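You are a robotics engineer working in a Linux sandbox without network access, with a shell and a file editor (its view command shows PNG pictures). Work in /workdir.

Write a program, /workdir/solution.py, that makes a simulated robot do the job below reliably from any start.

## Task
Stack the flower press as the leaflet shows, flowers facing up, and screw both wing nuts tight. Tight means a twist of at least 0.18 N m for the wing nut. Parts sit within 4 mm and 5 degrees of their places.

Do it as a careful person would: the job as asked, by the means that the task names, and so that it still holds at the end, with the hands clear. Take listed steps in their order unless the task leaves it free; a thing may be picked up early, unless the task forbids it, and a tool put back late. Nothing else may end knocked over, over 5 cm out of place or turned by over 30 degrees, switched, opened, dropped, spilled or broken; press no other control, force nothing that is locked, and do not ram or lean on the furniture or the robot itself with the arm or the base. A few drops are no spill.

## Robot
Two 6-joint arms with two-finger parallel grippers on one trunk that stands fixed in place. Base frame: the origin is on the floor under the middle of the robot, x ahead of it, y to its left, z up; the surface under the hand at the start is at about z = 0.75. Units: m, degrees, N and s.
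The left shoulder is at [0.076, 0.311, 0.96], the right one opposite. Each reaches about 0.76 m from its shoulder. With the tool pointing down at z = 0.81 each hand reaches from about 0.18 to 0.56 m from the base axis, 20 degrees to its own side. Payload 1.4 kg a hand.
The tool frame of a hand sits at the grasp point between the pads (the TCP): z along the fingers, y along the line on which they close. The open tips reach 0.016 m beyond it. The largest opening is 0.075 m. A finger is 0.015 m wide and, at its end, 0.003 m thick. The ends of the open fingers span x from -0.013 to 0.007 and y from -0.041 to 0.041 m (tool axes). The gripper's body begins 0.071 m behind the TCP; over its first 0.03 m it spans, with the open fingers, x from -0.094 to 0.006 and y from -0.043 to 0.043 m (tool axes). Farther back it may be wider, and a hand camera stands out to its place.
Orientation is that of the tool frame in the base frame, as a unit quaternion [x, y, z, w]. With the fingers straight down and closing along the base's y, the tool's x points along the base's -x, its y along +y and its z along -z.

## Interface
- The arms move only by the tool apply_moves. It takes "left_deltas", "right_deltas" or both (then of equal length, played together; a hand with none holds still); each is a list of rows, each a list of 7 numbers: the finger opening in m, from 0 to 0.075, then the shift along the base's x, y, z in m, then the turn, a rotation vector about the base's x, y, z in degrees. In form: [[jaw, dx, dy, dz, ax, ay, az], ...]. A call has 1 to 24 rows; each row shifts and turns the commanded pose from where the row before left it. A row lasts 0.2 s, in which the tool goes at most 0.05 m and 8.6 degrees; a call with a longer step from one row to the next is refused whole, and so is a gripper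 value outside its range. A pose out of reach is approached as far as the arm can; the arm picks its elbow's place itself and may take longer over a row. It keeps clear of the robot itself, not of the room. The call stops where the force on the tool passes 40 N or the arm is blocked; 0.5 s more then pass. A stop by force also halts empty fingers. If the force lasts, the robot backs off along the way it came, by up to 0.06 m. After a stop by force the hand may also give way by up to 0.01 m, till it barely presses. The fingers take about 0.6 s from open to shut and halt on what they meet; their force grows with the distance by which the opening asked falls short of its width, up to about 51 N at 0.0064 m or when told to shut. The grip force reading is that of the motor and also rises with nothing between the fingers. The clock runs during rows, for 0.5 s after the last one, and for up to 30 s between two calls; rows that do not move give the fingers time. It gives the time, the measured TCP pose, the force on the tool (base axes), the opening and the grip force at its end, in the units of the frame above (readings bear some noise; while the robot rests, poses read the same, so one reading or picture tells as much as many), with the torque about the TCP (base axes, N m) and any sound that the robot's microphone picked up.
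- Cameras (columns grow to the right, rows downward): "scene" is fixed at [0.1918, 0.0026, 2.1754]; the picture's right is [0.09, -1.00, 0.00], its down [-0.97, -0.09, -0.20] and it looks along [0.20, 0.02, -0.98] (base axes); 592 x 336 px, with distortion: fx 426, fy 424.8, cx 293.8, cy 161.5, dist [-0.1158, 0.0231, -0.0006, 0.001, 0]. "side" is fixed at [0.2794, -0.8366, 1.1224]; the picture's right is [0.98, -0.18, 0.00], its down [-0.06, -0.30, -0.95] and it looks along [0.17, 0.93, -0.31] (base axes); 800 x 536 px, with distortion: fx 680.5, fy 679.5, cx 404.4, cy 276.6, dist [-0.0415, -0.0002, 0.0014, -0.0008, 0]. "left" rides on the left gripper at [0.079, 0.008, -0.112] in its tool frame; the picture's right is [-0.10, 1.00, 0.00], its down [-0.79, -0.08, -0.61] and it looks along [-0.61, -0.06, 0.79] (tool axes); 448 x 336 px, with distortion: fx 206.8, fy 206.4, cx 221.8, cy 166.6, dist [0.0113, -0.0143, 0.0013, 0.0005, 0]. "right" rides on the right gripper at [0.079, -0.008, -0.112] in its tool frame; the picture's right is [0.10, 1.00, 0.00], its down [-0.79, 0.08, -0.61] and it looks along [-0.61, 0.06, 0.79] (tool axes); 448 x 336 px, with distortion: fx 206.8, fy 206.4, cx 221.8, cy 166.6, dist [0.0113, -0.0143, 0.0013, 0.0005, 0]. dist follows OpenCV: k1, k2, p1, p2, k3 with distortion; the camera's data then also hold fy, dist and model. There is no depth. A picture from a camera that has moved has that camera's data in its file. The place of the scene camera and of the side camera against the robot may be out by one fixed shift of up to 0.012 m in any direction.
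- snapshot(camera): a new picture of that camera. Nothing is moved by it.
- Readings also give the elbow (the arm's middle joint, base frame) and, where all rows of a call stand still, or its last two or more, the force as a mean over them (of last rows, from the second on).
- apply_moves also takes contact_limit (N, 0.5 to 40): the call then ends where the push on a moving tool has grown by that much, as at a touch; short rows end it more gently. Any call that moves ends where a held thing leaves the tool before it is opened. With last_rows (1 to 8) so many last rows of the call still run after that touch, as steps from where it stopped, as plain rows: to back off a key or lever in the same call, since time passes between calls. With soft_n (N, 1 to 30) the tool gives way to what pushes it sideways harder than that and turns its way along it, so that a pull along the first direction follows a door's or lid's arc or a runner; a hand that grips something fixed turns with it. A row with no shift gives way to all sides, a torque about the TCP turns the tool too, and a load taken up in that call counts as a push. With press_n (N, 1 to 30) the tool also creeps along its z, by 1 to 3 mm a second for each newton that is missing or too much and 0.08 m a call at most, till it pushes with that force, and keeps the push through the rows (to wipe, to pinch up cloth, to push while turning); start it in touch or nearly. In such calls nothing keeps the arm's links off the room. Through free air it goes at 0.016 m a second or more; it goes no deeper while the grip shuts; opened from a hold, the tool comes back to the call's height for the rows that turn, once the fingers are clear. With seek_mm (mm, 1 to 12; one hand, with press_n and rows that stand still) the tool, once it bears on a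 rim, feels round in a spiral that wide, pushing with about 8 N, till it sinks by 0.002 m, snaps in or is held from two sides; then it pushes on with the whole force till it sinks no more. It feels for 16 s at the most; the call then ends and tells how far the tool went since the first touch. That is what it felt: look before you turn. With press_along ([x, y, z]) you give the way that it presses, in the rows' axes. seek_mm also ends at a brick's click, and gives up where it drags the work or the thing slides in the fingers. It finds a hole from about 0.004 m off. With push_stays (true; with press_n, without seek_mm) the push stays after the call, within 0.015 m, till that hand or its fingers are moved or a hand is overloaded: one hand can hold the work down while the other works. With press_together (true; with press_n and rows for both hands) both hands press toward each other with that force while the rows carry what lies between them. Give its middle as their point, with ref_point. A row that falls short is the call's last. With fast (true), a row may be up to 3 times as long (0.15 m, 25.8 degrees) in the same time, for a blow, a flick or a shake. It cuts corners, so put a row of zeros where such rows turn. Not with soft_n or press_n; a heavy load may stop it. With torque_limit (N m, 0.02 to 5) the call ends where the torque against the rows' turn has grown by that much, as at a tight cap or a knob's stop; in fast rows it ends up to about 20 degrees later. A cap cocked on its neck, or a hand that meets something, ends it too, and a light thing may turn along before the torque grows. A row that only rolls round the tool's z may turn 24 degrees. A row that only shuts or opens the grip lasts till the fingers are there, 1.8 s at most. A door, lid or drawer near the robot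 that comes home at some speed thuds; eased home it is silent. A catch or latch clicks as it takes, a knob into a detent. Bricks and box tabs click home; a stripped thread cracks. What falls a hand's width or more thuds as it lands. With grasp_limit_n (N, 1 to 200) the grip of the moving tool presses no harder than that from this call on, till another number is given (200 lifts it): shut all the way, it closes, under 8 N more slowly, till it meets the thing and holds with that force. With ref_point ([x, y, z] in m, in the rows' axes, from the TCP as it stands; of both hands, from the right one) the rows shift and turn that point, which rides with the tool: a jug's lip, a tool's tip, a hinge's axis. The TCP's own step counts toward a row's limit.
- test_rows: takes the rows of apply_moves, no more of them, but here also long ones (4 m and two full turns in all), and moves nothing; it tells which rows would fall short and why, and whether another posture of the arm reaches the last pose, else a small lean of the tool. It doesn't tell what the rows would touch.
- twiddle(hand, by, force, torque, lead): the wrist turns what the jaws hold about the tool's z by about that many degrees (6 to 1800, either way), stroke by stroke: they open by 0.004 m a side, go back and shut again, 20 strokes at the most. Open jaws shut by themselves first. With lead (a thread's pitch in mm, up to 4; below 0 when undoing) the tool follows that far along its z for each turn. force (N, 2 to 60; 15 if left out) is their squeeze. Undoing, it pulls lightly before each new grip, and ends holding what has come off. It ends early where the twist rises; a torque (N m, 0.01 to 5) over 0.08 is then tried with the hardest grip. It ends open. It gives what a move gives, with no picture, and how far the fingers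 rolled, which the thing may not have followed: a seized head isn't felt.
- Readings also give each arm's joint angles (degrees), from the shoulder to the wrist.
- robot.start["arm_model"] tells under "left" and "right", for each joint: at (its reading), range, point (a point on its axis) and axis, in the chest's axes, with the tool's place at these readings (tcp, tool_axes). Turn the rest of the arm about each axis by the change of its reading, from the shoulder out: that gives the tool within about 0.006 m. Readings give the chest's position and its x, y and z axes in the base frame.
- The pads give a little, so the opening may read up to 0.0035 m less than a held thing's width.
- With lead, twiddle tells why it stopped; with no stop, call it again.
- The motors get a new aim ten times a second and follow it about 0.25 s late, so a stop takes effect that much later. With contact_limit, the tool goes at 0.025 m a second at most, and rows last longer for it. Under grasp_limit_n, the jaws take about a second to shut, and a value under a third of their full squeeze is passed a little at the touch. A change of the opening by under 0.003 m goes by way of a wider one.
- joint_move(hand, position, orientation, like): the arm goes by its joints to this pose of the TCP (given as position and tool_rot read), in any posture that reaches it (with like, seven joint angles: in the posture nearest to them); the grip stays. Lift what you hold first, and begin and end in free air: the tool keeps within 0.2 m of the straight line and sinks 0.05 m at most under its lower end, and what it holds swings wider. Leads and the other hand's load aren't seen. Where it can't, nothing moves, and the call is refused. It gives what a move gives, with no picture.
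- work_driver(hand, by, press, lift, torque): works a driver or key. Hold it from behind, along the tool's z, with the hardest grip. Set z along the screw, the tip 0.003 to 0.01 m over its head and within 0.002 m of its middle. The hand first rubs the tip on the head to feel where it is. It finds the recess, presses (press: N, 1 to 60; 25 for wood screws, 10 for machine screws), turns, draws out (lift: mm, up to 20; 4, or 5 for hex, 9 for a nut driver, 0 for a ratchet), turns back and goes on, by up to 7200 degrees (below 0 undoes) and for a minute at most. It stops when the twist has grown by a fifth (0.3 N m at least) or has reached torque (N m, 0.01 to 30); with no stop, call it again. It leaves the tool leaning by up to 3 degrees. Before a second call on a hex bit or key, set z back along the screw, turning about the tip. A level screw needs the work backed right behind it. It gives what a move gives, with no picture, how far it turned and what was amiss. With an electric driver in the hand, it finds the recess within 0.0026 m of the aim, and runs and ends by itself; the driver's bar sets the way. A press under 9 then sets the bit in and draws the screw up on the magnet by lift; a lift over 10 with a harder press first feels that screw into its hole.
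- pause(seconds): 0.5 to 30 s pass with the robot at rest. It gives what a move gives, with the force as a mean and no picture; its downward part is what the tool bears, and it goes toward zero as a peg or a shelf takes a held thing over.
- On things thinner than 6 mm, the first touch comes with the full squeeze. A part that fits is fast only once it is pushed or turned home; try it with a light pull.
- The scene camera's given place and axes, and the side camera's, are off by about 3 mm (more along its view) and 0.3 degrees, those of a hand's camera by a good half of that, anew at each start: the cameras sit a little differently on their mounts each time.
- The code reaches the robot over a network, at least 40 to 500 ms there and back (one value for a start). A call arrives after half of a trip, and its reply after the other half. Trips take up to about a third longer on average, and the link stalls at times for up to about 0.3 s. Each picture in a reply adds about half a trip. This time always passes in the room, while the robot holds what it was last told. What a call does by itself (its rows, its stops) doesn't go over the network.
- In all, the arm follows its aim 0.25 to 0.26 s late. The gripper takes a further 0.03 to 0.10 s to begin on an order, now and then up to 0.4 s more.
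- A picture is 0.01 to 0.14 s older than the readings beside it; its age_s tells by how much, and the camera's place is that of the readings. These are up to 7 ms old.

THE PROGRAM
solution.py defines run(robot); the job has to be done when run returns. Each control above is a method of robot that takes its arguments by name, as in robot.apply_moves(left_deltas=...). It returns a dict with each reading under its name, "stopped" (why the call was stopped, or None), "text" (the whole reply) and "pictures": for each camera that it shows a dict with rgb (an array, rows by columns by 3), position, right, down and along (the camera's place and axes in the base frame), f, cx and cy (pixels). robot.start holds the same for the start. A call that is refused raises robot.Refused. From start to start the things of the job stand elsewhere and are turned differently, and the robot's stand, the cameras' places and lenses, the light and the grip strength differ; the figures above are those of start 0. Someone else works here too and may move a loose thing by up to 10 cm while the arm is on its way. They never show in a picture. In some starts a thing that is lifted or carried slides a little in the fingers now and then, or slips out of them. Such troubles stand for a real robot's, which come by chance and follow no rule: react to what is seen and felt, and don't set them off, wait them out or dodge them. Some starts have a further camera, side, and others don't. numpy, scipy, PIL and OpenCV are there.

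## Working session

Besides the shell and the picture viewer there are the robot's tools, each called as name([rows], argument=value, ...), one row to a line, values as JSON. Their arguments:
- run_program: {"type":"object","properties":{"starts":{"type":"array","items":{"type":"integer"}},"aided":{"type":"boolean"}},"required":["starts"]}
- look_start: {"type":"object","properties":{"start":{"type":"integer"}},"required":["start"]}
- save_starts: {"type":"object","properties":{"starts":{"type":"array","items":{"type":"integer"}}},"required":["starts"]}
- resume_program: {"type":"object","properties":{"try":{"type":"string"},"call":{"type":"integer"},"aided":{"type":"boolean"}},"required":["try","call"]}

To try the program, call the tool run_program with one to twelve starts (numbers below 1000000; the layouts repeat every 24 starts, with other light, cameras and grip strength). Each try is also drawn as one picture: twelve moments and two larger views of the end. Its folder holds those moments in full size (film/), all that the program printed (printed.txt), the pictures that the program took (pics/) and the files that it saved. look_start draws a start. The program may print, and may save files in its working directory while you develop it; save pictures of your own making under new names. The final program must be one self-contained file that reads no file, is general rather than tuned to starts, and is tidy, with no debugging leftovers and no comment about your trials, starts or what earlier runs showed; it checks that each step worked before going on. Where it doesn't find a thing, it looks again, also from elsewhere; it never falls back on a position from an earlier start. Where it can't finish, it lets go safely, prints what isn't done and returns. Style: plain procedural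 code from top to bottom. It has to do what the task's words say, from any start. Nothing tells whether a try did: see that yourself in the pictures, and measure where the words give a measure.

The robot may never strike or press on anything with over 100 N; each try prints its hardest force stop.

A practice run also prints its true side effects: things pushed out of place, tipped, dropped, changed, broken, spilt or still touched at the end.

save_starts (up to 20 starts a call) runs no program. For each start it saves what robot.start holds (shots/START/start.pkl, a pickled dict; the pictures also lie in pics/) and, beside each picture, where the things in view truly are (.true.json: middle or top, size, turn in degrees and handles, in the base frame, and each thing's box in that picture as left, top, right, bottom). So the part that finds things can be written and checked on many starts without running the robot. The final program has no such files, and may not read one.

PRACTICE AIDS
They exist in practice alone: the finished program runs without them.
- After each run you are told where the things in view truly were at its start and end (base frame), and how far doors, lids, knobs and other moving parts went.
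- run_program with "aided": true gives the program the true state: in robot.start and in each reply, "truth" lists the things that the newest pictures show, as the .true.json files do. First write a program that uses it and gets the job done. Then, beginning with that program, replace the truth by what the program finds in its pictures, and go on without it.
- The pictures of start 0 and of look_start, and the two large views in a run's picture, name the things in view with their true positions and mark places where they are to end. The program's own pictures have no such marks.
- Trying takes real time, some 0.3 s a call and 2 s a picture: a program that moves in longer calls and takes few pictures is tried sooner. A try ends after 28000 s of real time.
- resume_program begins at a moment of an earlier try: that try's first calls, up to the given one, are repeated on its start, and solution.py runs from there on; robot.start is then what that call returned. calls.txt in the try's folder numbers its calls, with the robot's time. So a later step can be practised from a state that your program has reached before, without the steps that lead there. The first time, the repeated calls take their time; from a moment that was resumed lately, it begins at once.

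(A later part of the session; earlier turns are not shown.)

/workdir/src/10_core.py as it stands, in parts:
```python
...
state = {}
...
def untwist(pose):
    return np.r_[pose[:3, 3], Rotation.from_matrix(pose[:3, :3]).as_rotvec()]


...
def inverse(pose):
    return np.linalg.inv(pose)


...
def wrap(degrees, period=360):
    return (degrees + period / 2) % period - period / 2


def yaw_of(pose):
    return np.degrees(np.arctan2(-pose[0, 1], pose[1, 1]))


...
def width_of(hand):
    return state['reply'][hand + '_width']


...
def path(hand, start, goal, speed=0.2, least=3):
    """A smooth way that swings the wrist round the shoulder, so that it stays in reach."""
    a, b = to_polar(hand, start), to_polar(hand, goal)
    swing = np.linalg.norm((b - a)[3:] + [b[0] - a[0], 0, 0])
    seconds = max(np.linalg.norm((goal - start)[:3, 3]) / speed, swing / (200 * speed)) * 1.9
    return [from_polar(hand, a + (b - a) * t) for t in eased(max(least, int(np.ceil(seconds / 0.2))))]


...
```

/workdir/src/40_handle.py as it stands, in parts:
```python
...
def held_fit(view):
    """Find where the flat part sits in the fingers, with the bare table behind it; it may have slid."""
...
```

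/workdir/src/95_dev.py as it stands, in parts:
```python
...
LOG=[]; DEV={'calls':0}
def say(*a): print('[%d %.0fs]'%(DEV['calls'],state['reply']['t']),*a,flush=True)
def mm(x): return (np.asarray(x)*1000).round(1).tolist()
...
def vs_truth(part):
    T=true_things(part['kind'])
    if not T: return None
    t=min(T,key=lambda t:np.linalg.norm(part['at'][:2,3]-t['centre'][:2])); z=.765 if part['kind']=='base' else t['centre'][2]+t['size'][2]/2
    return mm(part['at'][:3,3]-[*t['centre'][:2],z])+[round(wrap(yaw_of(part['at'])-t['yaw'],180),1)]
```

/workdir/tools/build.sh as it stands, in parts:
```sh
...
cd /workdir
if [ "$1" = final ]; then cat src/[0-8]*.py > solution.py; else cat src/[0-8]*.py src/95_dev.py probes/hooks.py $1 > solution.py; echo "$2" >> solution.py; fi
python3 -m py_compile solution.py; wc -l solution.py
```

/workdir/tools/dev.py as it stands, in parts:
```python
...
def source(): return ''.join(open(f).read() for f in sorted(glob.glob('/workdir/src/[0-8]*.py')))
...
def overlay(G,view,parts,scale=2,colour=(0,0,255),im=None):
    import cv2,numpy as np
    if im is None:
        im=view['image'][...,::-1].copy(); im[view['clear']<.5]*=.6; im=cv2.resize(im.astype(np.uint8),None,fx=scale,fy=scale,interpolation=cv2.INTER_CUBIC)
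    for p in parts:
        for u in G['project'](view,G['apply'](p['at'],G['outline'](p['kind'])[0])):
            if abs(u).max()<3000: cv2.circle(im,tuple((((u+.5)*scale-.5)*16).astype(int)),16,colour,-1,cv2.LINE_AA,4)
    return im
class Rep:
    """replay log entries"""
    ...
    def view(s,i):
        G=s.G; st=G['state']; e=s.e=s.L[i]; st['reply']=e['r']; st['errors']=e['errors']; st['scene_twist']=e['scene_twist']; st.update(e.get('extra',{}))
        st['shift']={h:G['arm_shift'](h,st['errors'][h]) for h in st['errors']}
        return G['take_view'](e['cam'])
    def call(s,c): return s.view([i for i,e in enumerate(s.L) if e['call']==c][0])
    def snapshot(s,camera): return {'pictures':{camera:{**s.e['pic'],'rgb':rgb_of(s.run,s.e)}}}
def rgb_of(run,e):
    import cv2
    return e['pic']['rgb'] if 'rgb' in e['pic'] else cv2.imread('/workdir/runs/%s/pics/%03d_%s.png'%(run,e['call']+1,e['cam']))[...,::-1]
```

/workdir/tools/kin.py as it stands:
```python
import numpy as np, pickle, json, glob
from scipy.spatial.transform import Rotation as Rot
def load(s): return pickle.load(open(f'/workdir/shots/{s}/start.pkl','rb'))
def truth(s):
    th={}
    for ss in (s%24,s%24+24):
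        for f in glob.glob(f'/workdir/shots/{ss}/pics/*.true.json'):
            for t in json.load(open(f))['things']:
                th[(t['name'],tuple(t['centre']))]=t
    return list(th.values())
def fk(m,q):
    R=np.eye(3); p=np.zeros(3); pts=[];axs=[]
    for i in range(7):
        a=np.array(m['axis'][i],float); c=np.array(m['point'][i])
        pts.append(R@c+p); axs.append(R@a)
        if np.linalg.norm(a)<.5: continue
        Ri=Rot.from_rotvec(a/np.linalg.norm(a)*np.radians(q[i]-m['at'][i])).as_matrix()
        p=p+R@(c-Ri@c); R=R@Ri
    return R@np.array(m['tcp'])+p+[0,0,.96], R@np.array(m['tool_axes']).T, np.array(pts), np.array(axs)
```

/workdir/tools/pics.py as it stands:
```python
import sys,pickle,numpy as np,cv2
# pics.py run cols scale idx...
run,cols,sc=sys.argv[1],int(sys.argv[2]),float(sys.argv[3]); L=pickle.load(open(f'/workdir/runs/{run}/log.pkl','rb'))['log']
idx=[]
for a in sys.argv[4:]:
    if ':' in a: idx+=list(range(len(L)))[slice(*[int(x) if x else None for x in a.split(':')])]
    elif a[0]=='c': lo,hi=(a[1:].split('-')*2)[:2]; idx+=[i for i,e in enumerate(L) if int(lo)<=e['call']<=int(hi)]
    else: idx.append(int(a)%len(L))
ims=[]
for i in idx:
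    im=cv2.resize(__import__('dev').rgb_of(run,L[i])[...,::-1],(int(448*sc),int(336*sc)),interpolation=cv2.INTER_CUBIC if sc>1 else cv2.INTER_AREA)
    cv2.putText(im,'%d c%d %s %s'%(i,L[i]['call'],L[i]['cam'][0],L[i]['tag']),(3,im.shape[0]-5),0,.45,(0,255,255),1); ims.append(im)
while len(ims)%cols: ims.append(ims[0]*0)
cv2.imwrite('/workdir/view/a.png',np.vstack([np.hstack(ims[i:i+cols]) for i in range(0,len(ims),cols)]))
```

run_program(starts=[1,2,3,4,5,6], aided=true)

```text
start 1: the program ran to its end; ended at 1543 s after 763 calls; force stops 0; side effects: none; picture: runs/024_start1/film.png
truly, at the start (base frame, m): press base middle [0.554, 0.125, 0.778], turned -83.0 degrees; corrugated spacer middle [0.424, 0.374, 0.763], turned -79.0 degrees; pink flower blotter middle [0.447, -0.159, 0.763], turned -80.0 degrees; corrugated spacer middle [0.509, 0.39, 0.763], turned -79.0 degrees; yellow flower blotter middle [0.618, -0.127, 0.763], turned -80.0 degrees; corrugated spacer middle [0.595, 0.407, 0.763], turned -79.0 degrees; blue flower blotter middle [0.361, -0.175, 0.763], turned -80.0 degrees; corrugated spacer middle [0.68, 0.423, 0.763], turned -79.0 degrees; press board middle [0.351, -0.128, 0.77], turned 94.0 degrees; washer middle [0.456, 0.124, 0.764], turned -89.0 degrees; washer middle [0.456, 0.072, 0.764], turned -89.0 degrees; wing nut middle [0.336, 0.244, 0.758], turned -109.0 degrees; wing nut middle [0.641, 0.119, 0.758], turned 41.0 degrees; washer rest middle [0.456, 0.098, 0.756], turned -89.0 degrees; drying rest middle [0.49, -0.151, 0.756], turned -80.0 degrees; drying rest middle [0.552, 0.399, 0.756], turned -79.0 degrees
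truly, at the end (base frame, m): press base middle [0.365, 0.086, 0.778], turned -89.0 degrees; corrugated spacer middle [0.365, 0.086, 0.766], turned 90.0 degrees; pink flower blotter middle [0.365, 0.085, 0.769], turned -90.0 degrees; corrugated spacer middle [0.364, 0.085, 0.771], turned 91.0 degrees; yellow flower blotter middle [0.365, 0.087, 0.774], turned -90.0 degrees; corrugated spacer middle [0.364, 0.085, 0.776], turned 91.0 degrees; blue flower blotter middle [0.365, 0.087, 0.778], turned -89.0 degrees; corrugated spacer middle [0.364, 0.086, 0.781], turned 91.0 degrees; press board middle [0.365, 0.085, 0.788], turned 91.0 degrees; washer middle [0.365, 0.001, 0.795], turned -46.0 degrees; washer middle [0.364, 0.171, 0.795], turned 175.0 degrees; wing nut middle [0.335, 0.244, 0.758], turned -110.0 degrees; wing nut middle [0.489, 0.198, 0.758], turned -13.0 degrees; washer rest middle [0.456, 0.098, 0.756], turned -89.0 degrees; drying rest middle [0.552, 0.398, 0.756], turned -79.0 degrees; drying rest middle [0.489, -0.151, 0.756], turned -80.0 degrees
'0.94', [600.0, 206.5, 758.0], 36, [-3.0, -0.5, -8.5, np.float64(-1.0)])
[629 1307s] touch left excess 0.9 lag [0.1, 1.1, 6.1]
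[631 1309s] small left nut ('0.94', [600.0, 206.5, 758.0], 36, [-3.0, -0.5, -8.5, np.float64(-1.0)])
[637 1318s] width 0.0128
[644 1333s] touch left excess -0.7 lag [4.2, -0.9, 3.1]
[649 1341s] small left nut ('0.91', [476.8, 198.2, 758.0], 168, [-3.2, 0.2, -8.5, np.float64(0.0)])
[649 1341s] pick left [2. 0. 0.]
[651 1344s] small left nut ('0.93', [477.8, 200.2, 758.0], 168, [-2.2, 2.2, -8.5, np.float64(0.0)])
[656 1353s] touch left excess 0.9 lag [0.7, -0.0, 5.4]
[658 1355s] small left nut ('0.91', [477.3, 199.2, 758.0], 168, [-2.7, 1.2, -8.5, np.float64(0.0)])
[663 1363s] width 0.0128
While screwing on a wing nut: the nut is not seen in the fingers
[674 1386s] touch left excess -0.2 lag [1.5, -1.0, 6.8]
[681 1400s] small left nut ('0.92', [478.5, 200.0, 758.0], 168, [-2.5, 2.0, -8.5, np.float64(0.0)])
[683 1403s] small left nut ('0.91', [478.5, 200.0, 758.0], 168, [-2.5, 2.0, -8.5, np.float64(0.0)])
[683 1403s] pick left [1. 0. 0.]
[685 1406s] small left nut ('0.92', [479.0, 200.5, 758.0], 162, [-2.0, 2.5, -8.5, np.float64(-6.0)])
[690 1414s] touch left excess -0.2 lag [2.3, -0.5, 7.6]
[692 1416s] small left nut ('0.91', [479.0, 199.5, 758.0], 162, [-2.0, 1.5, -8.5, np.float64(-6.0)])
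[697 1425s] width 0.0127
While screwing on a wing nut: the nut is not seen in the fingers
[709 1450s] touch left excess -0.9 lag [2.0, -0.6, 12.7]
[716 1463s] small left nut ('0.91', [482.0, 200.0, 758.0], 168, [-2.0, 2.0, -8.5, np.float64(1.0)])
[718 1466s] small left nut ('0.92', [482.0, 199.5, 758.0], 168, [-2.0, 1.5, -8.5, np.float64(1.0)])
[718 1466s] pick left [1. 0. 0.]
[720 1470s] small left nut ('0.92', [483.0, 200.5, 758.0], 162, [-1.0, 2.5, -8.5, np.float64(-5.0)])
[725 1478s] touch left excess 1.1 lag [1.1, -2.2, 9.2]
[727 1480s] small left nut ('0.91', [482.0, 200.0, 758.0], 168, [-2.0, 2.0, -8.5, np.float64(1.0)])
[734 1491s] width 0.0127
[737 1498s]  ring-tip [0.5, -1.2, 38.6] fit 0.48 held [1.7, 0.5, 8.2] lag [0.4, 0.3, 0.7]
[742 1506s] touch left excess 0.5 lag [1.1, -1.7, 8.5]
[744 1508s]  ring-tip [0.2, -1.0, 23.8] fit 0.53 held [1.7, 0.8, 8.2] lag [0.5, -0.3, -4.0]
[746 1511s]  ring-tip [1.5, 1.6, 20.8] fit 0.51 held [1.7, 0.8, 8.2] lag [1.5, 0.0, 2.4]
While screwing on a wing nut: the nut is not seen in the fingers
[760 1538s] touch left excess -0.8 lag [0.2, -0.1, -6.4]
Not done: screwing on a wing nut, screwing on a wing nut

start 2: the program ran to its end; ended at 1089 s after 470 calls; force stops 0; side effects: none; picture: runs/024_start2/film.png
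truly, at the start (base frame, m): press base middle [0.54, 0.025, 0.778], turned -106.0 degrees; corrugated spacer middle [0.404, 0.355, 0.763], turned -110.0 degrees; pink flower blotter middle [0.504, -0.271, 0.763], turned -87.0 degrees; corrugated spacer middle [0.486, 0.325, 0.763], turned -110.0 degrees; yellow flower blotter middle [0.678, -0.263, 0.763], turned -87.0 degrees; corrugated spacer middle [0.567, 0.295, 0.763], turned -110.0 degrees; blue flower blotter middle [0.417, -0.275, 0.763], turned -87.0 degrees; corrugated spacer middle [0.649, 0.265, 0.763], turned -110.0 degrees; press board middle [0.541, -0.233, 0.77], turned -133.0 degrees; washer middle [0.399, 0.064, 0.764], turned -104.0 degrees; washer middle [0.386, 0.014, 0.764], turned -104.0 degrees; wing nut middle [0.361, -0.105, 0.758], turned -82.0 degrees; wing nut middle [0.647, 0.122, 0.758], turned -128.0 degrees; washer rest middle [0.393, 0.039, 0.756], turned -104.0 degrees; drying rest middle [0.526, 0.31, 0.756], turned -110.0 degrees; drying rest middle [0.548, -0.269, 0.756], turned -87.0 degrees
truly, at the end (base frame, m): press base middle [0.463, 0.017, 0.778], turned -95.0 degrees; corrugated spacer middle [0.463, 0.016, 0.766], turned 85.0 degrees; pink flower blotter middle [0.464, 0.017, 0.769], turned -95.0 degrees; corrugated spacer middle [0.464, 0.016, 0.771], turned 85.0 degrees; yellow flower blotter middle [0.464, 0.017, 0.774], turned -95.0 degrees; corrugated spacer middle [0.462, 0.017, 0.776], turned 85.0 degrees; blue flower blotter middle [0.463, 0.018, 0.778], turned -94.0 degrees; corrugated spacer middle [0.464, 0.016, 0.781], turned 85.0 degrees; press board middle [0.464, 0.017, 0.788], turned -95.0 degrees; washer middle [0.399, 0.064, 0.764], turned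 -104.0 degrees; washer middle [0.386, 0.014, 0.764], turned -104.0 degrees; wing nut middle [0.361, -0.105, 0.758], turned -82.0 degrees; wing nut middle [0.647, 0.122, 0.758], turned -128.0 degrees; drying rest middle [0.526, 0.31, 0.756], turned -110.0 degrees
454 score -1.2 [79. 10.  0.]
[385 915s] look left spacer ('1.00', [-1.5, -0.4, 0.3, 0.17, -0.13, -0.11])
[400 951s] own [[-4.1, -87.0, 25.0], [-4.5, -85.8, 36.2]] lag [0.2, 4.3, -5.0]
[402 955s] own [[5.6, -0.9, 26.5], [5.3, -1.9, 37.1]] lag [-1.7, 1.4, -1.2]
[403 955s]    far [[5.8, -0.9, 26.7], [5.7, -0.6, 32.8]] [0.829, 0.841]
[405 959s] own [[-0.3, 0.6, 13.4], [-1.0, -1.5, 28.1]] lag [-0.7, 1.6, -0.8]
[407 963s] own [[-3.7, 3.3, 8.1], [-4.4, 0.7, 23.1]] lag [1.6, 3.0, 1.2]
[409 968s] own [[-0.4, -0.5, -8.0], [-1.1, -3.1, 6.9]] lag [1.5, 3.3, -0.1]
[410 968s] own [[-0.4, -0.5, -8.0], [-1.1, -3.2, 7.2]] lag [1.5, 3.3, -0.1]
[411 968s]    far [[-0.3, -0.3, -7.2], [-0.7, -1.7, 3.3]] [0.794, 0.812]
[413 973s] own [[0.7, -0.4, -18.1], [0.0, -1.3, -2.4]] lag [1.3, 2.3, 1.6]
[414 973s]    far [[0.8, -0.2, -18.1], [0.4, 0.9, -6.8]] [0.784, 0.802]
[419 980s]    far [[0.0, 0.2, -25.0], [0.0, 1.4, -26.3]] [0.78, 0.783]
[420 984s] checkpoint 10
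[425 999s] plan right board r 0.452 score -1.2 [22. 10. -0.]
[427 1005s] look right board ('1.00', [-1.3, -0.0, -3.8, -0.23, 0.42, 0.15])
[442 1036s] own [[-5.1, 88.0, 31.0], [-5.3, 85.2, 38.7]] lag [-3.1, -4.5, 0.8]
[444 1041s] own [[2.2, 1.1, 21.9], [1.8, 2.4, 32.6]] lag [-4.1, -3.5, 0.8]
[445 1041s]    far [[2.3, 1.1, 22.6], [2.1, 2.8, 30.7]] [0.824, 0.848]
[447 1044s] own [[-0.1, 0.4, 13.4], [-0.6, 0.6, 25.3]] lag [-4.5, -3.5, 1.2]
[449 1049s] own [[0.5, -0.9, 8.3], [0.1, -1.2, 20.6]] lag [-3.8, -2.7, 3.4]
[451 1053s] own [[-0.4, 0.9, -7.7], [-0.8, 0.6, 4.7]] lag [-4.9, -2.9, 2.9]
[452 1053s] own [[-0.4, 0.9, -7.8], [-0.8, 0.7, 4.6]] lag [-4.9, -2.9, 2.9]
[453 1053s]    far [[-0.5, 0.7, -7.5], [-0.7, 0.4, 2.2]] [0.794, 0.82]
[455 1058s] own [[-0.4, -0.3, -18.8], [-0.8, -0.8, -6.2]] lag [-4.5, -3.6, 3.3]
[456 1058s]    far [[-0.4, -0.2, -18.0], [-0.7, -0.1, -8.1]] [0.783, 0.81]
[461 1066s] TROUBLE stack_part the base is not where it was seen
While stacking the board: the base is not where it was seen
[467 1084s] TROUBLE stack_part no board is to be seen
While stacking the board: no board is to be seen
[468 1084s] TROUBLE stack_part no board is to be seen
While stacking the board: no board is to be seen
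[469 1084s] TROUBLE stack_part no board is to be seen
While stacking the board: no board is to be seen
[470 1084s] TROUBLE stack_part no board is to be seen
While stacking the board: no board is to be seen
Not done: stacking the board, putting on a washer, putting on a washer, screwing on a wing nut, screwing on a wing nut

start 3: the program ran to its end; ended at 615 s after 251 calls; force stops 0; side effects: none; picture: runs/024_start3/film.png
truly, at the start (base frame, m): press base middle [0.547, 0.184, 0.778], turned 18.0 degrees; corrugated spacer middle [0.336, 0.436, 0.763], turned -86.0 degrees; pink flower blotter middle [0.413, -0.04, 0.763], turned -90.0 degrees; corrugated spacer middle [0.423, 0.442, 0.763], turned -86.0 degrees; yellow flower blotter middle [0.587, -0.04, 0.763], turned -90.0 degrees; corrugated spacer middle [0.51, 0.447, 0.763], turned -86.0 degrees; blue flower blotter middle [0.326, -0.041, 0.763], turned -90.0 degrees; corrugated spacer middle [0.596, 0.453, 0.763], turned -86.0 degrees; press board middle [0.503, -0.191, 0.763], turned 83.0 degrees; washer middle [0.31, 0.179, 0.764], turned -64.0 degrees; washer middle [0.333, 0.132, 0.764], turned -64.0 degrees; wing nut middle [0.318, 0.244, 0.758], turned -156.0 degrees; wing nut middle [0.396, 0.23, 0.758], turned 72.0 degrees; washer rest middle [0.321, 0.156, 0.756], turned -64.0 degrees; drying rest middle [0.457, -0.04, 0.756], turned -90.0 degrees; drying rest middle [0.466, 0.445, 0.756], turned -86.0 degrees
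truly, at the end (base frame, m): press base middle [0.474, 0.193, 0.778], turned 83.0 degrees; corrugated spacer middle [0.474, 0.193, 0.766], turned 83.0 degrees; pink flower blotter middle [0.411, -0.043, 0.763], turned -91.0 degrees; corrugated spacer middle [0.423, 0.442, 0.763], turned -86.0 degrees; yellow flower blotter middle [0.587, -0.04, 0.763], turned -90.0 degrees; corrugated spacer middle [0.51, 0.447, 0.763], turned -86.0 degrees; blue flower blotter middle [0.326, -0.041, 0.763], turned -90.0 degrees; corrugated spacer middle [0.596, 0.453, 0.763], turned -86.0 degrees; press board middle [0.503, -0.191, 0.763], turned 83.0 degrees; washer middle [0.31, 0.179, 0.764], turned -64.0 degrees; washer middle [0.333, 0.132, 0.764], turned -64.0 degrees; wing nut middle [0.318, 0.244, 0.758], turned -156.0 degrees; wing nut middle [0.396, 0.23, 0.758], turned 72.0 degrees; drying rest middle [0.457, -0.04, 0.756], turned -90.0 degrees; washer rest middle [0.321, 0.156, 0.756], turned -64.0 degrees; drying rest middle [0.466, 0.445, 0.756], turned -86.0 degrees
 r 0.309 score 0.0 [73.  0.  0.]
[114 318s] look left spacer ('1.00', [-0.7, -0.3, -0.5, 0.19, -0.17, -0.02])
[128 352s] own [[-1.4, -86.6, 31.5], [-1.7, -84.5, 40.7]] lag [-1.1, 0.2, -0.2]
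[130 356s] own [[0.7, 1.1, 22.3], [0.4, 0.2, 32.4]] lag [-0.9, -0.3, 0.3]
[131 356s]    far [[0.8, 1.2, 22.2], [0.4, 1.3, 33.6]] [0.824, 0.841]
[133 358s] own [[0.8, -0.6, 15.1], [0.5, -2.0, 25.3]] lag [-1.2, -0.8, 1.5]
[135 362s] own [[0.1, 0.6, 5.8], [-0.2, -2.4, 15.5]] lag [-0.7, -0.8, 1.4]
[137 366s] own [[0.1, -0.2, -6.1], [-0.3, -3.2, 3.7]] lag [-1.0, -1.1, 2.5]
[138 366s] own [[0.1, -0.3, -6.1], [-0.3, -3.3, 3.7]] lag [-1.0, -1.1, 2.5]
[139 366s]    far [[0.3, -0.2, -6.5], [-0.1, -2.0, 4.8]] [0.796, 0.813]
[141 370s] own [[0.3, 0.7, -19.3], [0.0, -0.1, -10.4]] lag [-0.1, -1.2, 2.1]
[142 370s]    far [[0.3, 0.6, -18.8], [0.1, 0.6, -9.6]] [0.783, 0.8]
[147 376s]    far [[0.4, 0.1, -40.3], [0.3, 1.2, -37.3]] [0.765, 0.768]
[148 379s] checkpoint 04
[153 395s] plan right pink r 0.438 score -6.2 [70. 30.  0.]
[156 405s] look right pink ('1.00', [0.8, -0.3, -0.5, -0.23, -0.08, 0.04])
[162 414s] TROUBLE stack_part the pink is not seen in the fingers
While stacking the pink: the pink is not seen in the fingers
[172 436s] plan right pink r 0.438 score -6.2 [69. 30.  0.]
[175 446s] look right pink ('1.00', [0.8, -0.1, -0.3, -0.09, 0.04, 0.11])
[187 470s] TROUBLE stack_part the pink is not seen in the fingers
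While stacking the pink: the pink is not seen in the fingers
[197 499s] plan right pink r 0.435 score -6.2 [70. 30.  0.]
[200 509s] look right pink ('1.00', [1.1, -0.1, -0.5, -0.12, 0.01, 0.06])
[206 519s] TROUBLE stack_part the pink is not seen in the fingers
While stacking the pink: the pink is not seen in the fingers
[216 540s] plan right pink r 0.436 score -6.2 [70. 30.  0.]
[219 551s] look right pink ('1.00', [1.2, -0.0, -0.3, -0.17, -0.0, 0.09])
[227 563s] TROUBLE stack_part the pink is not seen in the fingers
While stacking the pink: the pink is not seen in the fingers
[236 583s] plan right pink r 0.435 score -6.2 [70. 30.  0.]
[239 593s] look right pink ('1.00', [0.9, -0.1, -0.7, -0.14, -0.04, 0.07])
[245 602s] TROUBLE stack_part the pink is not seen in the fingers
While stacking the pink: the pink is not seen in the fingers
Not done: stacking the pink, stacking the spacer, stacking the yellow, stacking the spacer, stacking the blue, stacking the spacer, stacking the board, putting on a washer, putting on a washer, screwing on a wing nut, screwing on a wing nut

start 4: the program ran to its end; ended at 1061 s after 518 calls; force stops 0; side effects: none; picture: runs/024_start4/film.png
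truly, at the start (base frame, m): press base middle [0.57, 0.068, 0.778], turned 3.0 degrees; corrugated spacer middle [0.357, 0.232, 0.763], turned -87.0 degrees; pink flower blotter middle [0.532, -0.252, 0.763], turned -92.0 degrees; corrugated spacer middle [0.443, 0.237, 0.763], turned -87.0 degrees; yellow flower blotter middle [0.706, -0.259, 0.763], turned -92.0 degrees; corrugated spacer middle [0.53, 0.242, 0.763], turned -87.0 degrees; blue flower blotter middle [0.445, -0.248, 0.763], turned -93.0 degrees; corrugated spacer middle [0.617, 0.247, 0.763], turned -87.0 degrees; press board middle [0.512, -0.25, 0.77], turned -119.0 degrees; washer middle [0.423, 0.014, 0.764], turned -92.0 degrees; washer middle [0.42, -0.038, 0.764], turned -92.0 degrees; wing nut middle [0.597, -0.048, 0.758], turned 134.0 degrees; wing nut middle [0.348, 0.024, 0.758], turned 117.0 degrees; washer rest middle [0.422, -0.012, 0.756], turned -92.0 degrees; drying rest middle [0.487, 0.24, 0.756], turned -87.0 degrees; drying rest middle [0.576, -0.253, 0.756], turned -92.0 degrees
truly, at the end (base frame, m): press base middle [0.361, -0.179, 0.778], turned -90.0 degrees; corrugated spacer middle [0.362, -0.18, 0.766], turned -90.0 degrees; pink flower blotter middle [0.361, -0.18, 0.769], turned -90.0 degrees; corrugated spacer middle [0.361, -0.18, 0.771], turned -90.0 degrees; yellow flower blotter middle [0.361, -0.179, 0.774], turned -90.0 degrees; corrugated spacer middle [0.361, -0.18, 0.776], turned -90.0 degrees; blue flower blotter middle [0.362, -0.179, 0.779], turned -90.0 degrees; corrugated spacer middle [0.522, 0.235, 0.763], turned -88.0 degrees; press board middle [0.578, -0.449, 0.756], turned -174.0 degrees; washer middle [0.423, 0.014, 0.764], turned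 -92.0 degrees; washer middle [0.42, -0.038, 0.764], turned -92.0 degrees; wing nut middle [0.597, -0.048, 0.758], turned 134.0 degrees; wing nut middle [0.348, 0.024, 0.758], turned 117.0 degrees; drying rest middle [0.487, 0.24, 0.756], turned -87.0 degrees; washer rest middle [0.422, -0.012, 0.756], turned -92.0 degrees
 blue ('1.00', [-1.5, 2.5, 0.1, 0.13, 0.18, 0.25])
[383 797s] own [[0.0, 84.1, 29.1], [-0.2, 81.5, 36.4]] lag [0.7, -2.2, -1.8]
[385 800s] own [[2.3, -0.8, 22.4], [1.9, -0.8, 33.5]] lag [0.5, -1.2, -1.4]
[386 800s]    far [[2.5, -0.8, 22.7], [2.2, -0.1, 32.6]] [0.824, 0.84]
[388 803s] own [[-0.1, -1.3, 15.6], [-0.5, -1.7, 27.8]] lag [1.7, -0.8, 0.7]
[390 806s] own [[0.8, -0.2, 6.8], [0.4, -0.3, 19.1]] lag [1.8, 0.1, 1.4]
[392 810s] own [[-0.2, 0.8, -7.5], [-0.6, 0.5, 5.0]] lag [1.1, -0.3, 1.7]
[393 810s] own [[-0.1, 0.8, -7.5], [-0.6, 0.5, 5.0]] lag [1.1, -0.3, 1.7]
[394 810s]    far [[0.1, 1.0, -7.0], [-0.2, 1.8, 2.9]] [0.794, 0.811]
[396 813s] own [[-0.8, -1.1, -17.2], [-1.3, -2.3, -4.2]] lag [1.7, -0.9, 3.6]
[397 813s]    far [[-0.6, -0.7, -16.4], [-0.9, -1.1, -5.6]] [0.785, 0.803]
[402 819s]    far [[0.1, -0.4, -27.0], [0.1, -0.7, -26.2]] [0.778, 0.78]
[403 821s] checkpoint 09
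[408 837s] plan left spacer r 0.562 score -13.5 [-89.  10.   8.]
[408 837s] drag spacer [-119.8, -6.4]
[418 865s] plan left spacer r 0.465 score -2.4 [-90.  20.   0.]
[421 875s] look left spacer ('1.00', [-1.5, 0.3, -0.4, 0.09, 0.22, -0.26])
[429 886s] TROUBLE stack_part the spacer is not seen in the fingers
While stacking the spacer: the spacer is not seen in the fingers
[439 906s] plan left spacer r 0.468 score -2.4 [-90.  20.  -0.]
[442 916s] look left spacer ('1.00', [-1.3, 0.3, -0.9, 0.14, 0.17, -0.27])
[448 924s] TROUBLE stack_part the spacer is not seen in the fingers
While stacking the spacer: the spacer is not seen in the fingers
[458 944s] plan left spacer r 0.467 score -2.4 [-91.  20.   0.]
[461 954s] look left spacer ('1.00', [-1.3, 0.4, -0.4, 0.24, 0.23, -0.16])
[469 966s] TROUBLE stack_part the spacer is not seen in the fingers
While stacking the spacer: the spacer is not seen in the fingers
[478 984s] plan left spacer r 0.467 score -2.4 [-91.  20.   0.]
[481 994s] look left spacer ('1.00', [-1.4, 0.4, -0.8, 0.24, 0.24, -0.17])
[489 1005s] TROUBLE stack_part the spacer is not seen in the fingers
While stacking the spacer: the spacer is not seen in the fingers
[498 1024s] plan left spacer r 0.468 score -2.4 [-92.  20.   0.]
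[501 1034s] look left spacer ('1.00', [-1.1, 0.3, -0.8, 0.11, 0.2, -0.15])
[512 1050s] TROUBLE stack_part the spacer is not seen in the fingers
While stacking the spacer: the spacer is not seen in the fingers
Not done: stacking the spacer, stacking the board, putting on a washer, putting on a washer, screwing on a wing nut, screwing on a wing nut

start 5: the program ran to its end; ended at 934 s after 470 calls; force stops 0; side effects: none; picture: runs/024_start5/film.png
truly, at the start (base frame, m): press base middle [0.541, 0.031, 0.778], turned 137.0 degrees; corrugated spacer middle [0.372, 0.266, 0.763], turned -77.0 degrees; pink flower blotter middle [0.459, -0.263, 0.763], turned -90.0 degrees; corrugated spacer middle [0.457, 0.286, 0.763], turned -77.0 degrees; yellow flower blotter middle [0.633, -0.263, 0.763], turned -90.0 degrees; corrugated spacer middle [0.542, 0.305, 0.763], turned -77.0 degrees; blue flower blotter middle [0.372, -0.263, 0.763], turned -90.0 degrees; corrugated spacer middle [0.626, 0.325, 0.763], turned -77.0 degrees; press board middle [0.557, -0.197, 0.77], turned 12.0 degrees; washer middle [0.353, -0.002, 0.764], turned -78.0 degrees; washer middle [0.364, -0.053, 0.764], turned -78.0 degrees; wing nut middle [0.5, -0.113, 0.758], turned -109.0 degrees; wing nut middle [0.526, -0.389, 0.758], turned -132.0 degrees; drying rest middle [0.503, -0.263, 0.756], turned -90.0 degrees; washer rest middle [0.358, -0.027, 0.756], turned -78.0 degrees; drying rest middle [0.499, 0.296, 0.756], turned -77.0 degrees
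truly, at the end (base frame, m): press base middle [0.424, 0.029, 0.778], turned 101.0 degrees; corrugated spacer middle [0.424, 0.029, 0.766], turned -79.0 degrees; pink flower blotter middle [0.424, 0.028, 0.769], turned -79.0 degrees; corrugated spacer middle [0.423, 0.028, 0.771], turned -79.0 degrees; yellow flower blotter middle [0.425, 0.029, 0.774], turned -79.0 degrees; corrugated spacer middle [0.423, 0.028, 0.776], turned -79.0 degrees; blue flower blotter middle [0.423, 0.029, 0.778], turned -78.0 degrees; corrugated spacer middle [0.423, 0.029, 0.781], turned -78.0 degrees; press board middle [0.424, 0.029, 0.788], turned 101.0 degrees; washer middle [0.353, -0.002, 0.764], turned -78.0 degrees; washer middle [0.364, -0.053, 0.764], turned -78.0 degrees; wing nut middle [0.5, -0.113, 0.758], turned -109.0 degrees; wing nut middle [0.526, -0.389, 0.758], turned -132.0 degrees; drying rest middle [0.499, 0.296, 0.756], turned -77.0 degrees; drying rest middle [0.502, -0.263, 0.756], turned -90.0 degrees
.6, 1.8, -2.6]
[405 823s] own [[3.2, -0.5, 27.3], [2.8, -1.3, 38.7]] lag [-0.1, -0.0, 1.5]
[406 823s]    far [[3.4, -0.5, 27.7], [2.8, -0.6, 41.7]] [0.827, 0.851]
[408 825s] own [[-0.2, -1.3, 13.7], [-0.3, -2.2, 21.2]] lag [-1.0, -0.5, 1.7]
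[410 829s] own [[-2.6, 2.9, 8.0], [-2.8, 2.2, 15.9]] lag [0.8, 1.2, 3.2]
[412 832s] own [[1.1, 0.5, 3.3], [0.9, -0.2, 11.3]] lag [1.4, 0.1, 13.6]
[414 836s] own [[-1.1, -0.7, -8.5], [-1.2, -1.8, -1.2]] lag [0.4, 1.0, 2.5]
[415 836s] own [[-1.1, -0.7, -8.5], [-1.2, -1.8, -1.2]] lag [0.4, 1.0, 2.5]
[416 836s]    far [[-1.0, -0.9, -8.3], [-1.2, -0.2, 0.4]] [0.793, 0.81]
[418 840s] own [[0.1, -0.1, -18.5], [-0.1, -1.0, -10.8]] lag [-0.0, 0.9, 3.3]
[419 840s]    far [[0.1, -0.1, -18.6], [-0.2, -0.1, -8.1]] [0.782, 0.801]
[424 845s]    far [[0.1, 0.0, -24.7], [0.1, -0.5, -25.3]] [0.78, 0.783]
[425 848s] checkpoint 10
[430 861s] plan right board r 0.430 score -1.2 [12. 10.  0.]
[432 867s] look right board ('1.00', [1.2, 1.4, -3.0, 0.67, 0.13, 0.05])
[445 892s] own [[-3.6, 89.6, 29.5], [-3.9, 88.1, 38.0]] lag [0.3, -2.4, -0.8]
[447 896s] own [[3.7, 0.1, 22.8], [3.5, 1.0, 32.1]] lag [-0.8, -1.4, -0.8]
[448 896s]    far [[3.9, 0.1, 23.3], [3.7, 1.8, 31.1]] [0.825, 0.847]
[450 898s] own [[-0.7, -0.9, 14.9], [-1.1, -1.7, 27.2]] lag [0.3, -1.3, 0.5]
[452 902s] own [[0.8, 0.1, 7.0], [0.3, -1.6, 19.7]] lag [0.0, -0.7, 1.6]
[454 905s] own [[-0.1, 0.4, -7.2], [-0.5, -0.2, 5.4]] lag [-0.1, -1.0, 1.6]
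[455 905s] own [[-0.1, 0.4, -7.2], [-0.6, -0.1, 5.4]] lag [-0.1, -1.0, 1.6]
[456 905s]    far [[-0.1, 0.4, -7.0], [-0.5, 0.3, 4.1]] [0.795, 0.821]
[458 909s] own [[-0.1, -0.2, -20.3], [-0.5, -0.8, -8.0]] lag [-0.0, -1.2, 0.6]
[459 909s]    far [[0.1, 0.1, -19.8], [-0.3, -0.5, -8.7]] [0.782, 0.808]
[463 914s] TROUBLE stack_part the base is not where it was seen
While stacking the board: the base is not where it was seen
[467 928s] plan right board r 0.750 score -1001.2 [69. 10. -0.]
[467 928s] drag board [-214.4, 15.7]
[467 928s] TROUBLE stack_part the board is out of reach
While stacking the board: the board is out of reach
[468 928s] TROUBLE stack_part no board is to be seen
While stacking the board: no board is to be seen
[469 928s] TROUBLE stack_part no board is to be seen
While stacking the board: no board is to be seen
[470 928s] TROUBLE stack_part no board is to be seen
While stacking the board: no board is to be seen
Not done: stacking the board, putting on a washer, putting on a washer, screwing on a wing nut, screwing on a wing nut

start 6: the program ran to its end; ended at 1660 s after 792 calls; force stops 0; side effects: none; picture: runs/024_start6/film.png
truly, at the start (base frame, m): press base middle [0.489, 0.057, 0.778], turned -117.0 degrees; corrugated spacer middle [0.266, 0.34, 0.763], turned -89.0 degrees; pink flower blotter middle [0.408, -0.197, 0.763], turned -87.0 degrees; corrugated spacer middle [0.353, 0.341, 0.763], turned -89.0 degrees; yellow flower blotter middle [0.582, -0.19, 0.763], turned -87.0 degrees; corrugated spacer middle [0.44, 0.342, 0.763], turned -89.0 degrees; blue flower blotter middle [0.322, -0.201, 0.763], turned -87.0 degrees; corrugated spacer middle [0.527, 0.342, 0.763], turned -89.0 degrees; press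 board middle [0.437, -0.179, 0.77], turned -37.0 degrees; washer middle [0.294, 0.03, 0.764], turned -81.0 degrees; washer middle [0.302, -0.021, 0.764], turned -81.0 degrees; wing nut middle [0.625, 0.206, 0.758], turned -14.0 degrees; wing nut middle [0.356, 0.027, 0.758], turned -129.0 degrees; washer rest middle [0.298, 0.004, 0.756], turned -81.0 degrees; drying rest middle [0.452, -0.195, 0.756], turned -87.0 degrees; drying rest middle [0.397, 0.341, 0.756], turned -89.0 degrees
truly, at the end (base frame, m): press base middle [0.467, 0.016, 0.778], turned -108.0 degrees; corrugated spacer middle [0.467, 0.017, 0.766], turned 72.0 degrees; pink flower blotter middle [0.469, 0.017, 0.769], turned -108.0 degrees; corrugated spacer middle [0.468, 0.016, 0.771], turned 72.0 degrees; yellow flower blotter middle [0.469, 0.016, 0.774], turned -108.0 degrees; corrugated spacer middle [0.467, 0.016, 0.776], turned 72.0 degrees; blue flower blotter middle [0.468, 0.016, 0.779], turned -108.0 degrees; corrugated spacer middle [0.467, 0.015, 0.781], turned 72.0 degrees; press board middle [0.389, -0.438, 0.756], turned 12.0 degrees; washer middle [0.294, 0.03, 0.764], turned -81.0 degrees; washer middle [0.302, -0.021, 0.764], turned -81.0 degrees; wing nut middle [0.625, 0.206, 0.758], turned -14.0 degrees; wing nut middle [0.414, 0.093, 0.758], turned -133.0 degrees; drying rest middle [0.452, -0.195, 0.756], turned -87.0 degrees; drying rest middle [0.397, 0.341, 0.756], turned -89.0 degrees
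own [[-1.3, -0.4, 0.5], [-3.1, -1.2, 25.0]] lag [1.0, -4.1, 11.8]
[702 1461s] own [[0.1, -0.9, 0.6], [-1.6, -1.9, 24.8]] lag [1.5, -4.5, 12.4]
[704 1466s] own [[-1.2, 1.3, 0.5], [-2.9, 0.2, 24.7]] lag [0.8, -3.7, 11.9]
[706 1470s] own [[1.3, 0.4, 0.6], [-0.4, -0.4, 24.6]] lag [1.0, -3.9, 12.3]
[708 1474s] own [[-1.3, -1.9, 0.1], [-2.9, -2.9, 23.5]] lag [1.2, -4.1, 11.7]
[710 1479s] own [[0.7, 3.2, 0.4], [-0.9, 2.6, 23.8]] lag [0.2, -3.5, 12.1]
[712 1483s] own [[-2.1, 0.2, -0.0], [-3.7, -0.4, 23.0]] lag [0.7, -4.2, 11.4]
[714 1488s] own [[1.5, -0.9, 0.3], [-0.1, -1.8, 23.5]] lag [1.0, -4.0, 11.7]
[716 1492s] own [[-0.3, 1.7, 0.0], [-1.9, 0.2, 23.2]] lag [1.1, -4.4, 11.7]
[718 1496s] own [[2.5, 2.0, 0.3], [0.9, 0.6, 23.4]] lag [1.1, -3.2, 12.0]
[720 1501s] own [[0.0, -2.3, -0.1], [-1.6, -3.3, 23.1]] lag [1.3, -4.5, 11.6]
[722 1505s] own [[0.7, 1.7, 0.1], [-0.9, 0.7, 23.7]] lag [0.8, -4.4, 11.6]
[724 1510s] own [[0.7, 0.2, 0.1], [-1.1, -0.0, 24.5]] lag [0.7, -3.8, 11.5]
[724 1510s] TROUBLE stack_part the board does not go on the bolt
While stacking the board: the board does not go on the bolt
[735 1538s] plan right board r 0.361 score -1.2 [42. 10. -0.]
[737 1544s] look right board ('0.95', [-0.1, -3.0, -0.5, -0.46, 0.38, 0.03])
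[743 1553s] TROUBLE stack_part the board is not seen in the fingers
While stacking the board: the board is not seen in the fingers
[752 1571s] plan right board r 0.361 score -1.2 [42. 10. -0.]
[754 1576s] look right board ('0.93', [-3.3, -2.5, -0.3, -0.83, -0.42, 0.06])
[768 1604s] own [[-10.5, 78.8, 32.4], [-10.5, 78.2, 32.0]] lag [1.7, -7.7, 2.4]
[770 1608s] own [[4.7, 2.6, 21.7], [4.4, 2.8, 31.3]] lag [0.4, -5.0, 1.8]
[771 1608s] TROUBLE stack_part the far end of the board is not seen
While stacking the board: the far end of the board is not seen
[783 1640s] plan right board r 0.365 score -1.2 [41. 10. -0.]
[785 1646s] look right board ('0.96', [-0.0, -2.4, -0.7, -0.25, 0.42, 0.11])
[790 1654s] STOP stopped in row 6 (right hand): the held thing left the tool; the commanded pose is now the measured one
[790 1657s] TROUBLE stack_part the right arm was stopped: stopped in row 6 (right hand): the held thing left the tool; the commanded pose is now the measured one
While stacking the board: the right arm was stopped: stopped in row 6 (right hand): the held thing left the tool; the commanded pose is now the measured one
Not done: stacking the board, putting on a washer, putting on a washer, screwing on a wing nut, screwing on a wing nut
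```

```bash
cd /workdir && python3 - <<'E'
import sys; sys.path.insert(0,'tools'); from ed import *
sub('src/95_dev.py',"*a,flush=True)","*a,flush=True,file=open('say.txt','a'))")
sub('src/95_dev.py',"[round(wrap(yaw_of(part['at'])-t['yaw'],180),1)]","[round(float(wrap(yaw_of(part['at'])-t['yaw'],180)),1)]")
E
for s in 1 2 3 4 5 6; do echo == $s; grep -E "TROUBLE|STOP|SOUND|While|checkpoint 0[123]" runs/024_start$s/printed.txt | grep -v "^While stack" | cut -c1-130 | head -12; done
cat > tools/hf0.py <<'E'
import sys; sys.path.insert(0,'/workdir/tools')
from dev import *
exec(source())
ims=[]
_s=sound
def sound(f,least=.75):
    global F; F=f; return _s(f,least)
for a in sys.argv[1:]:
    run,c=a.split(':'); R=Rep(globals(),run); v=R.call(int(c)); h=state['held']; p={'kind':h['kind'],'at':v['tool']@h['at']}
    try: held_fit(v); r='ok'
    except Trouble as t: r=t
    print(a,r,round(F['fit'],2),F['sides'].round(2),(untwist(inverse(p['at'])@F['at'])*np.r_[[1000]*3,[57]*3]).round(1),'w',width_of(v['camera']))
    im=overlay(globals(),v,[p],1.5,(0,255,0)); ims.append(overlay(globals(),v,[F],1.5,im=im))
while len(ims)%2: ims.append(ims[0]*0)
cv2.imwrite('view/a.png',np.vstack([np.hstack(ims[i:i+2]) for i in range(0,len(ims),2)]))
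E
python3 tools/hf0.py 024_start3:162 024_start4:429 024_start6:743 024_start6:766
```

```text
== 1
[53 153s] checkpoint 01
[93 258s] checkpoint 02
[117 307s] checkpoint 03
While screwing on a wing nut: the nut is not seen in the fingers
While screwing on a wing nut: the nut is not where it was seen
While screwing on a wing nut: the nut is not seen in the fingers
While screwing on a wing nut: the nut is not seen in the fingers
While screwing on a wing nut: the nut is not seen in the fingers
== 2
[56 171s] checkpoint 01
[86 253s] checkpoint 02
[107 298s] checkpoint 03
[461 1066s] TROUBLE stack_part the base is not where it was seen
[467 1084s] TROUBLE stack_part no board is to be seen
[468 1084s] TROUBLE stack_part no board is to be seen
[469 1084s] TROUBLE stack_part no board is to be seen
[470 1084s] TROUBLE stack_part no board is to be seen
== 3
[56 165s] checkpoint 01
[89 259s] checkpoint 02
[110 306s] checkpoint 03
[162 414s] TROUBLE stack_part the pink is not seen in the fingers
[187 470s] TROUBLE stack_part the pink is not seen in the fingers
[206 519s] TROUBLE stack_part the pink is not seen in the fingers
[227 563s] TROUBLE stack_part the pink is not seen in the fingers
[245 602s] TROUBLE stack_part the pink is not seen in the fingers
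== 4
[53 150s] checkpoint 01
[88 231s] checkpoint 02
[117 294s] checkpoint 03
[136 336s] TROUBLE stack_part the spacer slid in the fingers
[429 886s] TROUBLE stack_part the spacer is not seen in the fingers
[448 924s] TROUBLE stack_part the spacer is not seen in the fingers
[469 966s] TROUBLE stack_part the spacer is not seen in the fingers
[489 1005s] TROUBLE stack_part the spacer is not seen in the fingers
[512 1050s] TROUBLE stack_part the spacer is not seen in the fingers
== 5
[53 149s] checkpoint 01
[92 247s] checkpoint 02
[113 288s] checkpoint 03
[463 914s] TROUBLE stack_part the base is not where it was seen
[467 928s] TROUBLE stack_part the board is out of reach
[468 928s] TROUBLE stack_part no board is to be seen
[469 928s] TROUBLE stack_part no board is to be seen
[470 928s] TROUBLE stack_part no board is to be seen
== 6
[55 164s] checkpoint 01
[98 272s] checkpoint 02
[120 318s] checkpoint 03
[311 714s] TROUBLE stack_part the spacer slid in the fingers
[493 1053s] TROUBLE stack_part the spacer does not go on the far bolt
[592 1222s] TROUBLE stack_part the spacer does not go on the far bolt
[653 1362s] TROUBLE stack_part the board is not seen in the fingers
[724 1510s] TROUBLE stack_part the board does not go on the bolt
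[743 1553s] TROUBLE stack_part the board is not seen in the fingers
[771 1608s] TROUBLE stack_part the far end of the board is not seen
[790 1654s] STOP stopped in row 6 (right hand): the held thing left the tool; the commanded pose is now the measured one
[790 1657s] TROUBLE stack_part the right arm was stopped: stopped in row 6 (right hand): the held thing left the tool; the command[ WARN:0@0.396] global loadsave.cpp:275 findDecoder imread_('/workdir/runs/024_start3/pics/163_right.png'): can't open/read file: check file path/integrity
Traceback (most recent call last):
  File "/workdir/tools/hf0.py", line 9, in <module>
    run,c=a.split(':'); R=Rep(globals(),run); v=R.call(int(c)); h=state['held']; p={'kind':h['kind'],'at':v['tool']@h['at']}
                                                ~~~~~~^^^^^^^^
  File "/workdir/tools/dev.py", line 26, in call
    def call(s,c): return s.view([i for i,e in enumerate(s.L) if e['call']==c][0])
                          ~~~~~~^^^^^^^^^^^^^^^^^^^^^^^^^^^^^^^^^^^^^^^^^^^^^^^^^^
  File "/workdir/tools/dev.py", line 25, in view
    return G['take_view'](e['cam'])
           ~~~~~~~~~~~~~~^^^^^^^^^^
  File "<string>", line 427, in take_view
  File "/workdir/tools/dev.py", line 27, in snapshot
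    def snapshot(s,camera): return {'pictures':{camera:{**s.e['pic'],'rgb':rgb_of(s.run,s.e)}}}
                                                                           ~~~~~~^^^^^^^^^^^
  File "/workdir/tools/dev.py", line 30, in rgb_of
    return e['pic']['rgb'] if 'rgb' in e['pic'] else cv2.imread('/workdir/runs/%s/pics/%03d_%s.png'%(run,e['call']+1,e['cam']))[...,::-1]
                                                     ~~~~~~~~~~~~~~~~~~~~~~~~~~~~~~~~~~~~~~~~~~~~~~~~~~~~~~~~~~~~~~~~~~~~~~~~~~^^^^^^^^^^
TypeError: 'NoneType' object is not subscriptable
```

View /workdir/view/a.png

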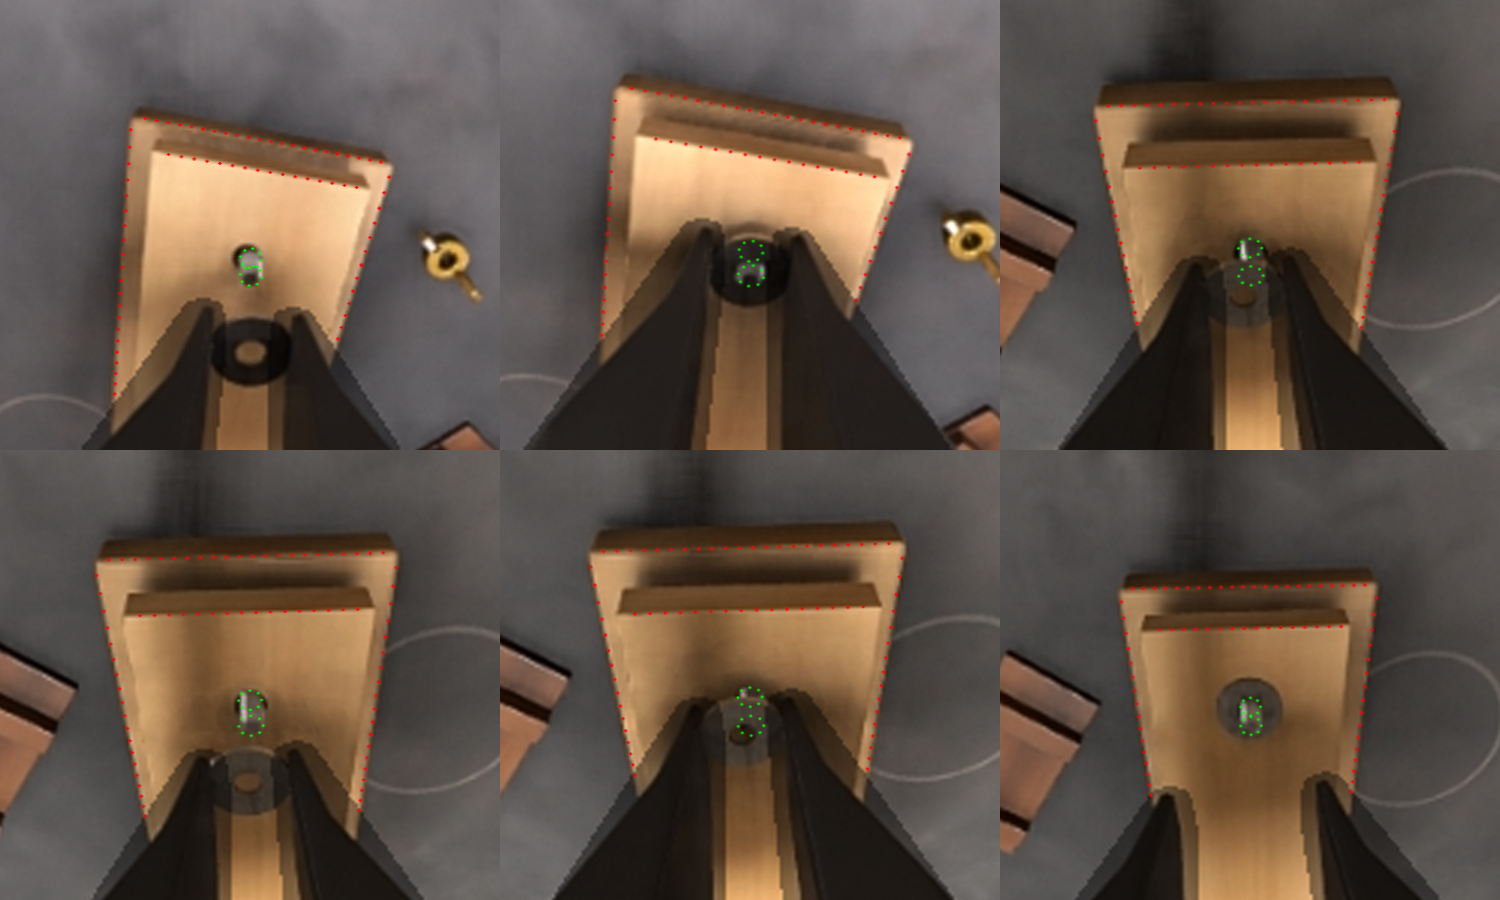

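```bash
cd /workdir && python3 - <<'E'
import pickle,glob,os
for run in ('024_start3','024_start6'):
    d=pickle.load(open(f'runs/{run}/log.pkl','rb'))['log']; fs=sorted((os.path.basename(f) for f in glob.glob(f'runs/{run}/pics/*.png') if '000_' not in f),key=lambda n:int(n.split('_')[0]))
    print(len(d),len(fs),[(e['call'],f) for e,f in zip(d,fs)][:4],[(e['call'],f) for e,f in zip(d,fs)][-4:])
E
```

```text
74 74 [(3, '004_scene.png'), (5, '006_scene.png'), (6, '007_scene.png'), (8, '010_left.png')] [(227, '266_right.png'), (236, '276_scene.png'), (239, '279_right.png'), (245, '285_right.png')]
318 318 [(3, '004_scene.png'), (5, '006_scene.png'), (6, '007_scene.png'), (8, '010_left.png')] [(770, '825_right.png'), (771, '826_left.png'), (783, '838_scene.png'), (785, '840_right.png')]
```

```bash
cd /workdir && python3 - <<'E'
import sys; sys.path.insert(0,'tools'); from ed import *
s=open('tools/dev.py').read(); s=s[:s.index('def rgb_of')]+'''def rgb_of(run,i):
    import cv2,os
    fs=sorted((f for f in glob.glob(f'/workdir/runs/{run}/pics/*.png') if '/000_' not in f),key=lambda n:int(os.path.basename(n).split('_')[0]))
    return cv2.imread(fs[i])[...,::-1]
'''
s=s.replace("rgb_of(s.run,s.e)","rgb_of(s.run,s.i)").replace("e=s.e=s.L[i];","e=s.e=s.L[i]; s.i=i;")
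open('tools/dev.py','w').write(s); sub('tools/pics.py','rgb_of(run,L[i])','rgb_of(run,i)')
E
rm view/a.png; python3 tools/hf0.py 024_start3:162 024_start4:429 024_start6:743 024_start6:653
```

```text
024_start3:162 the pink is not seen in the fingers 0.88 [1.   0.08 1.   1.   1.  ] [-0.1 -0.6 -0.8 -0.3 -0.  -0.8] w 0.0546
024_start4:429 the spacer is not seen in the fingers 0.84 [1.   0.   1.   0.96 1.  ] [ 0.2  0.1  0.8 -0.3 -0.  -0. ] w 0.055
024_start6:743 the board is not seen in the fingers 0.85 [ nan 0.31 1.   1.   1.  ] [ 0.5  0.1  0.1 -0.4  0.2 -0.5] w 0.0568
024_start6:653 the board is not seen in the fingers 0.82 [ nan 0.19 1.   1.   1.  ] [-0.  -0.6 -0.2 -0.6  0.2 -0.8] w 0.0572
```

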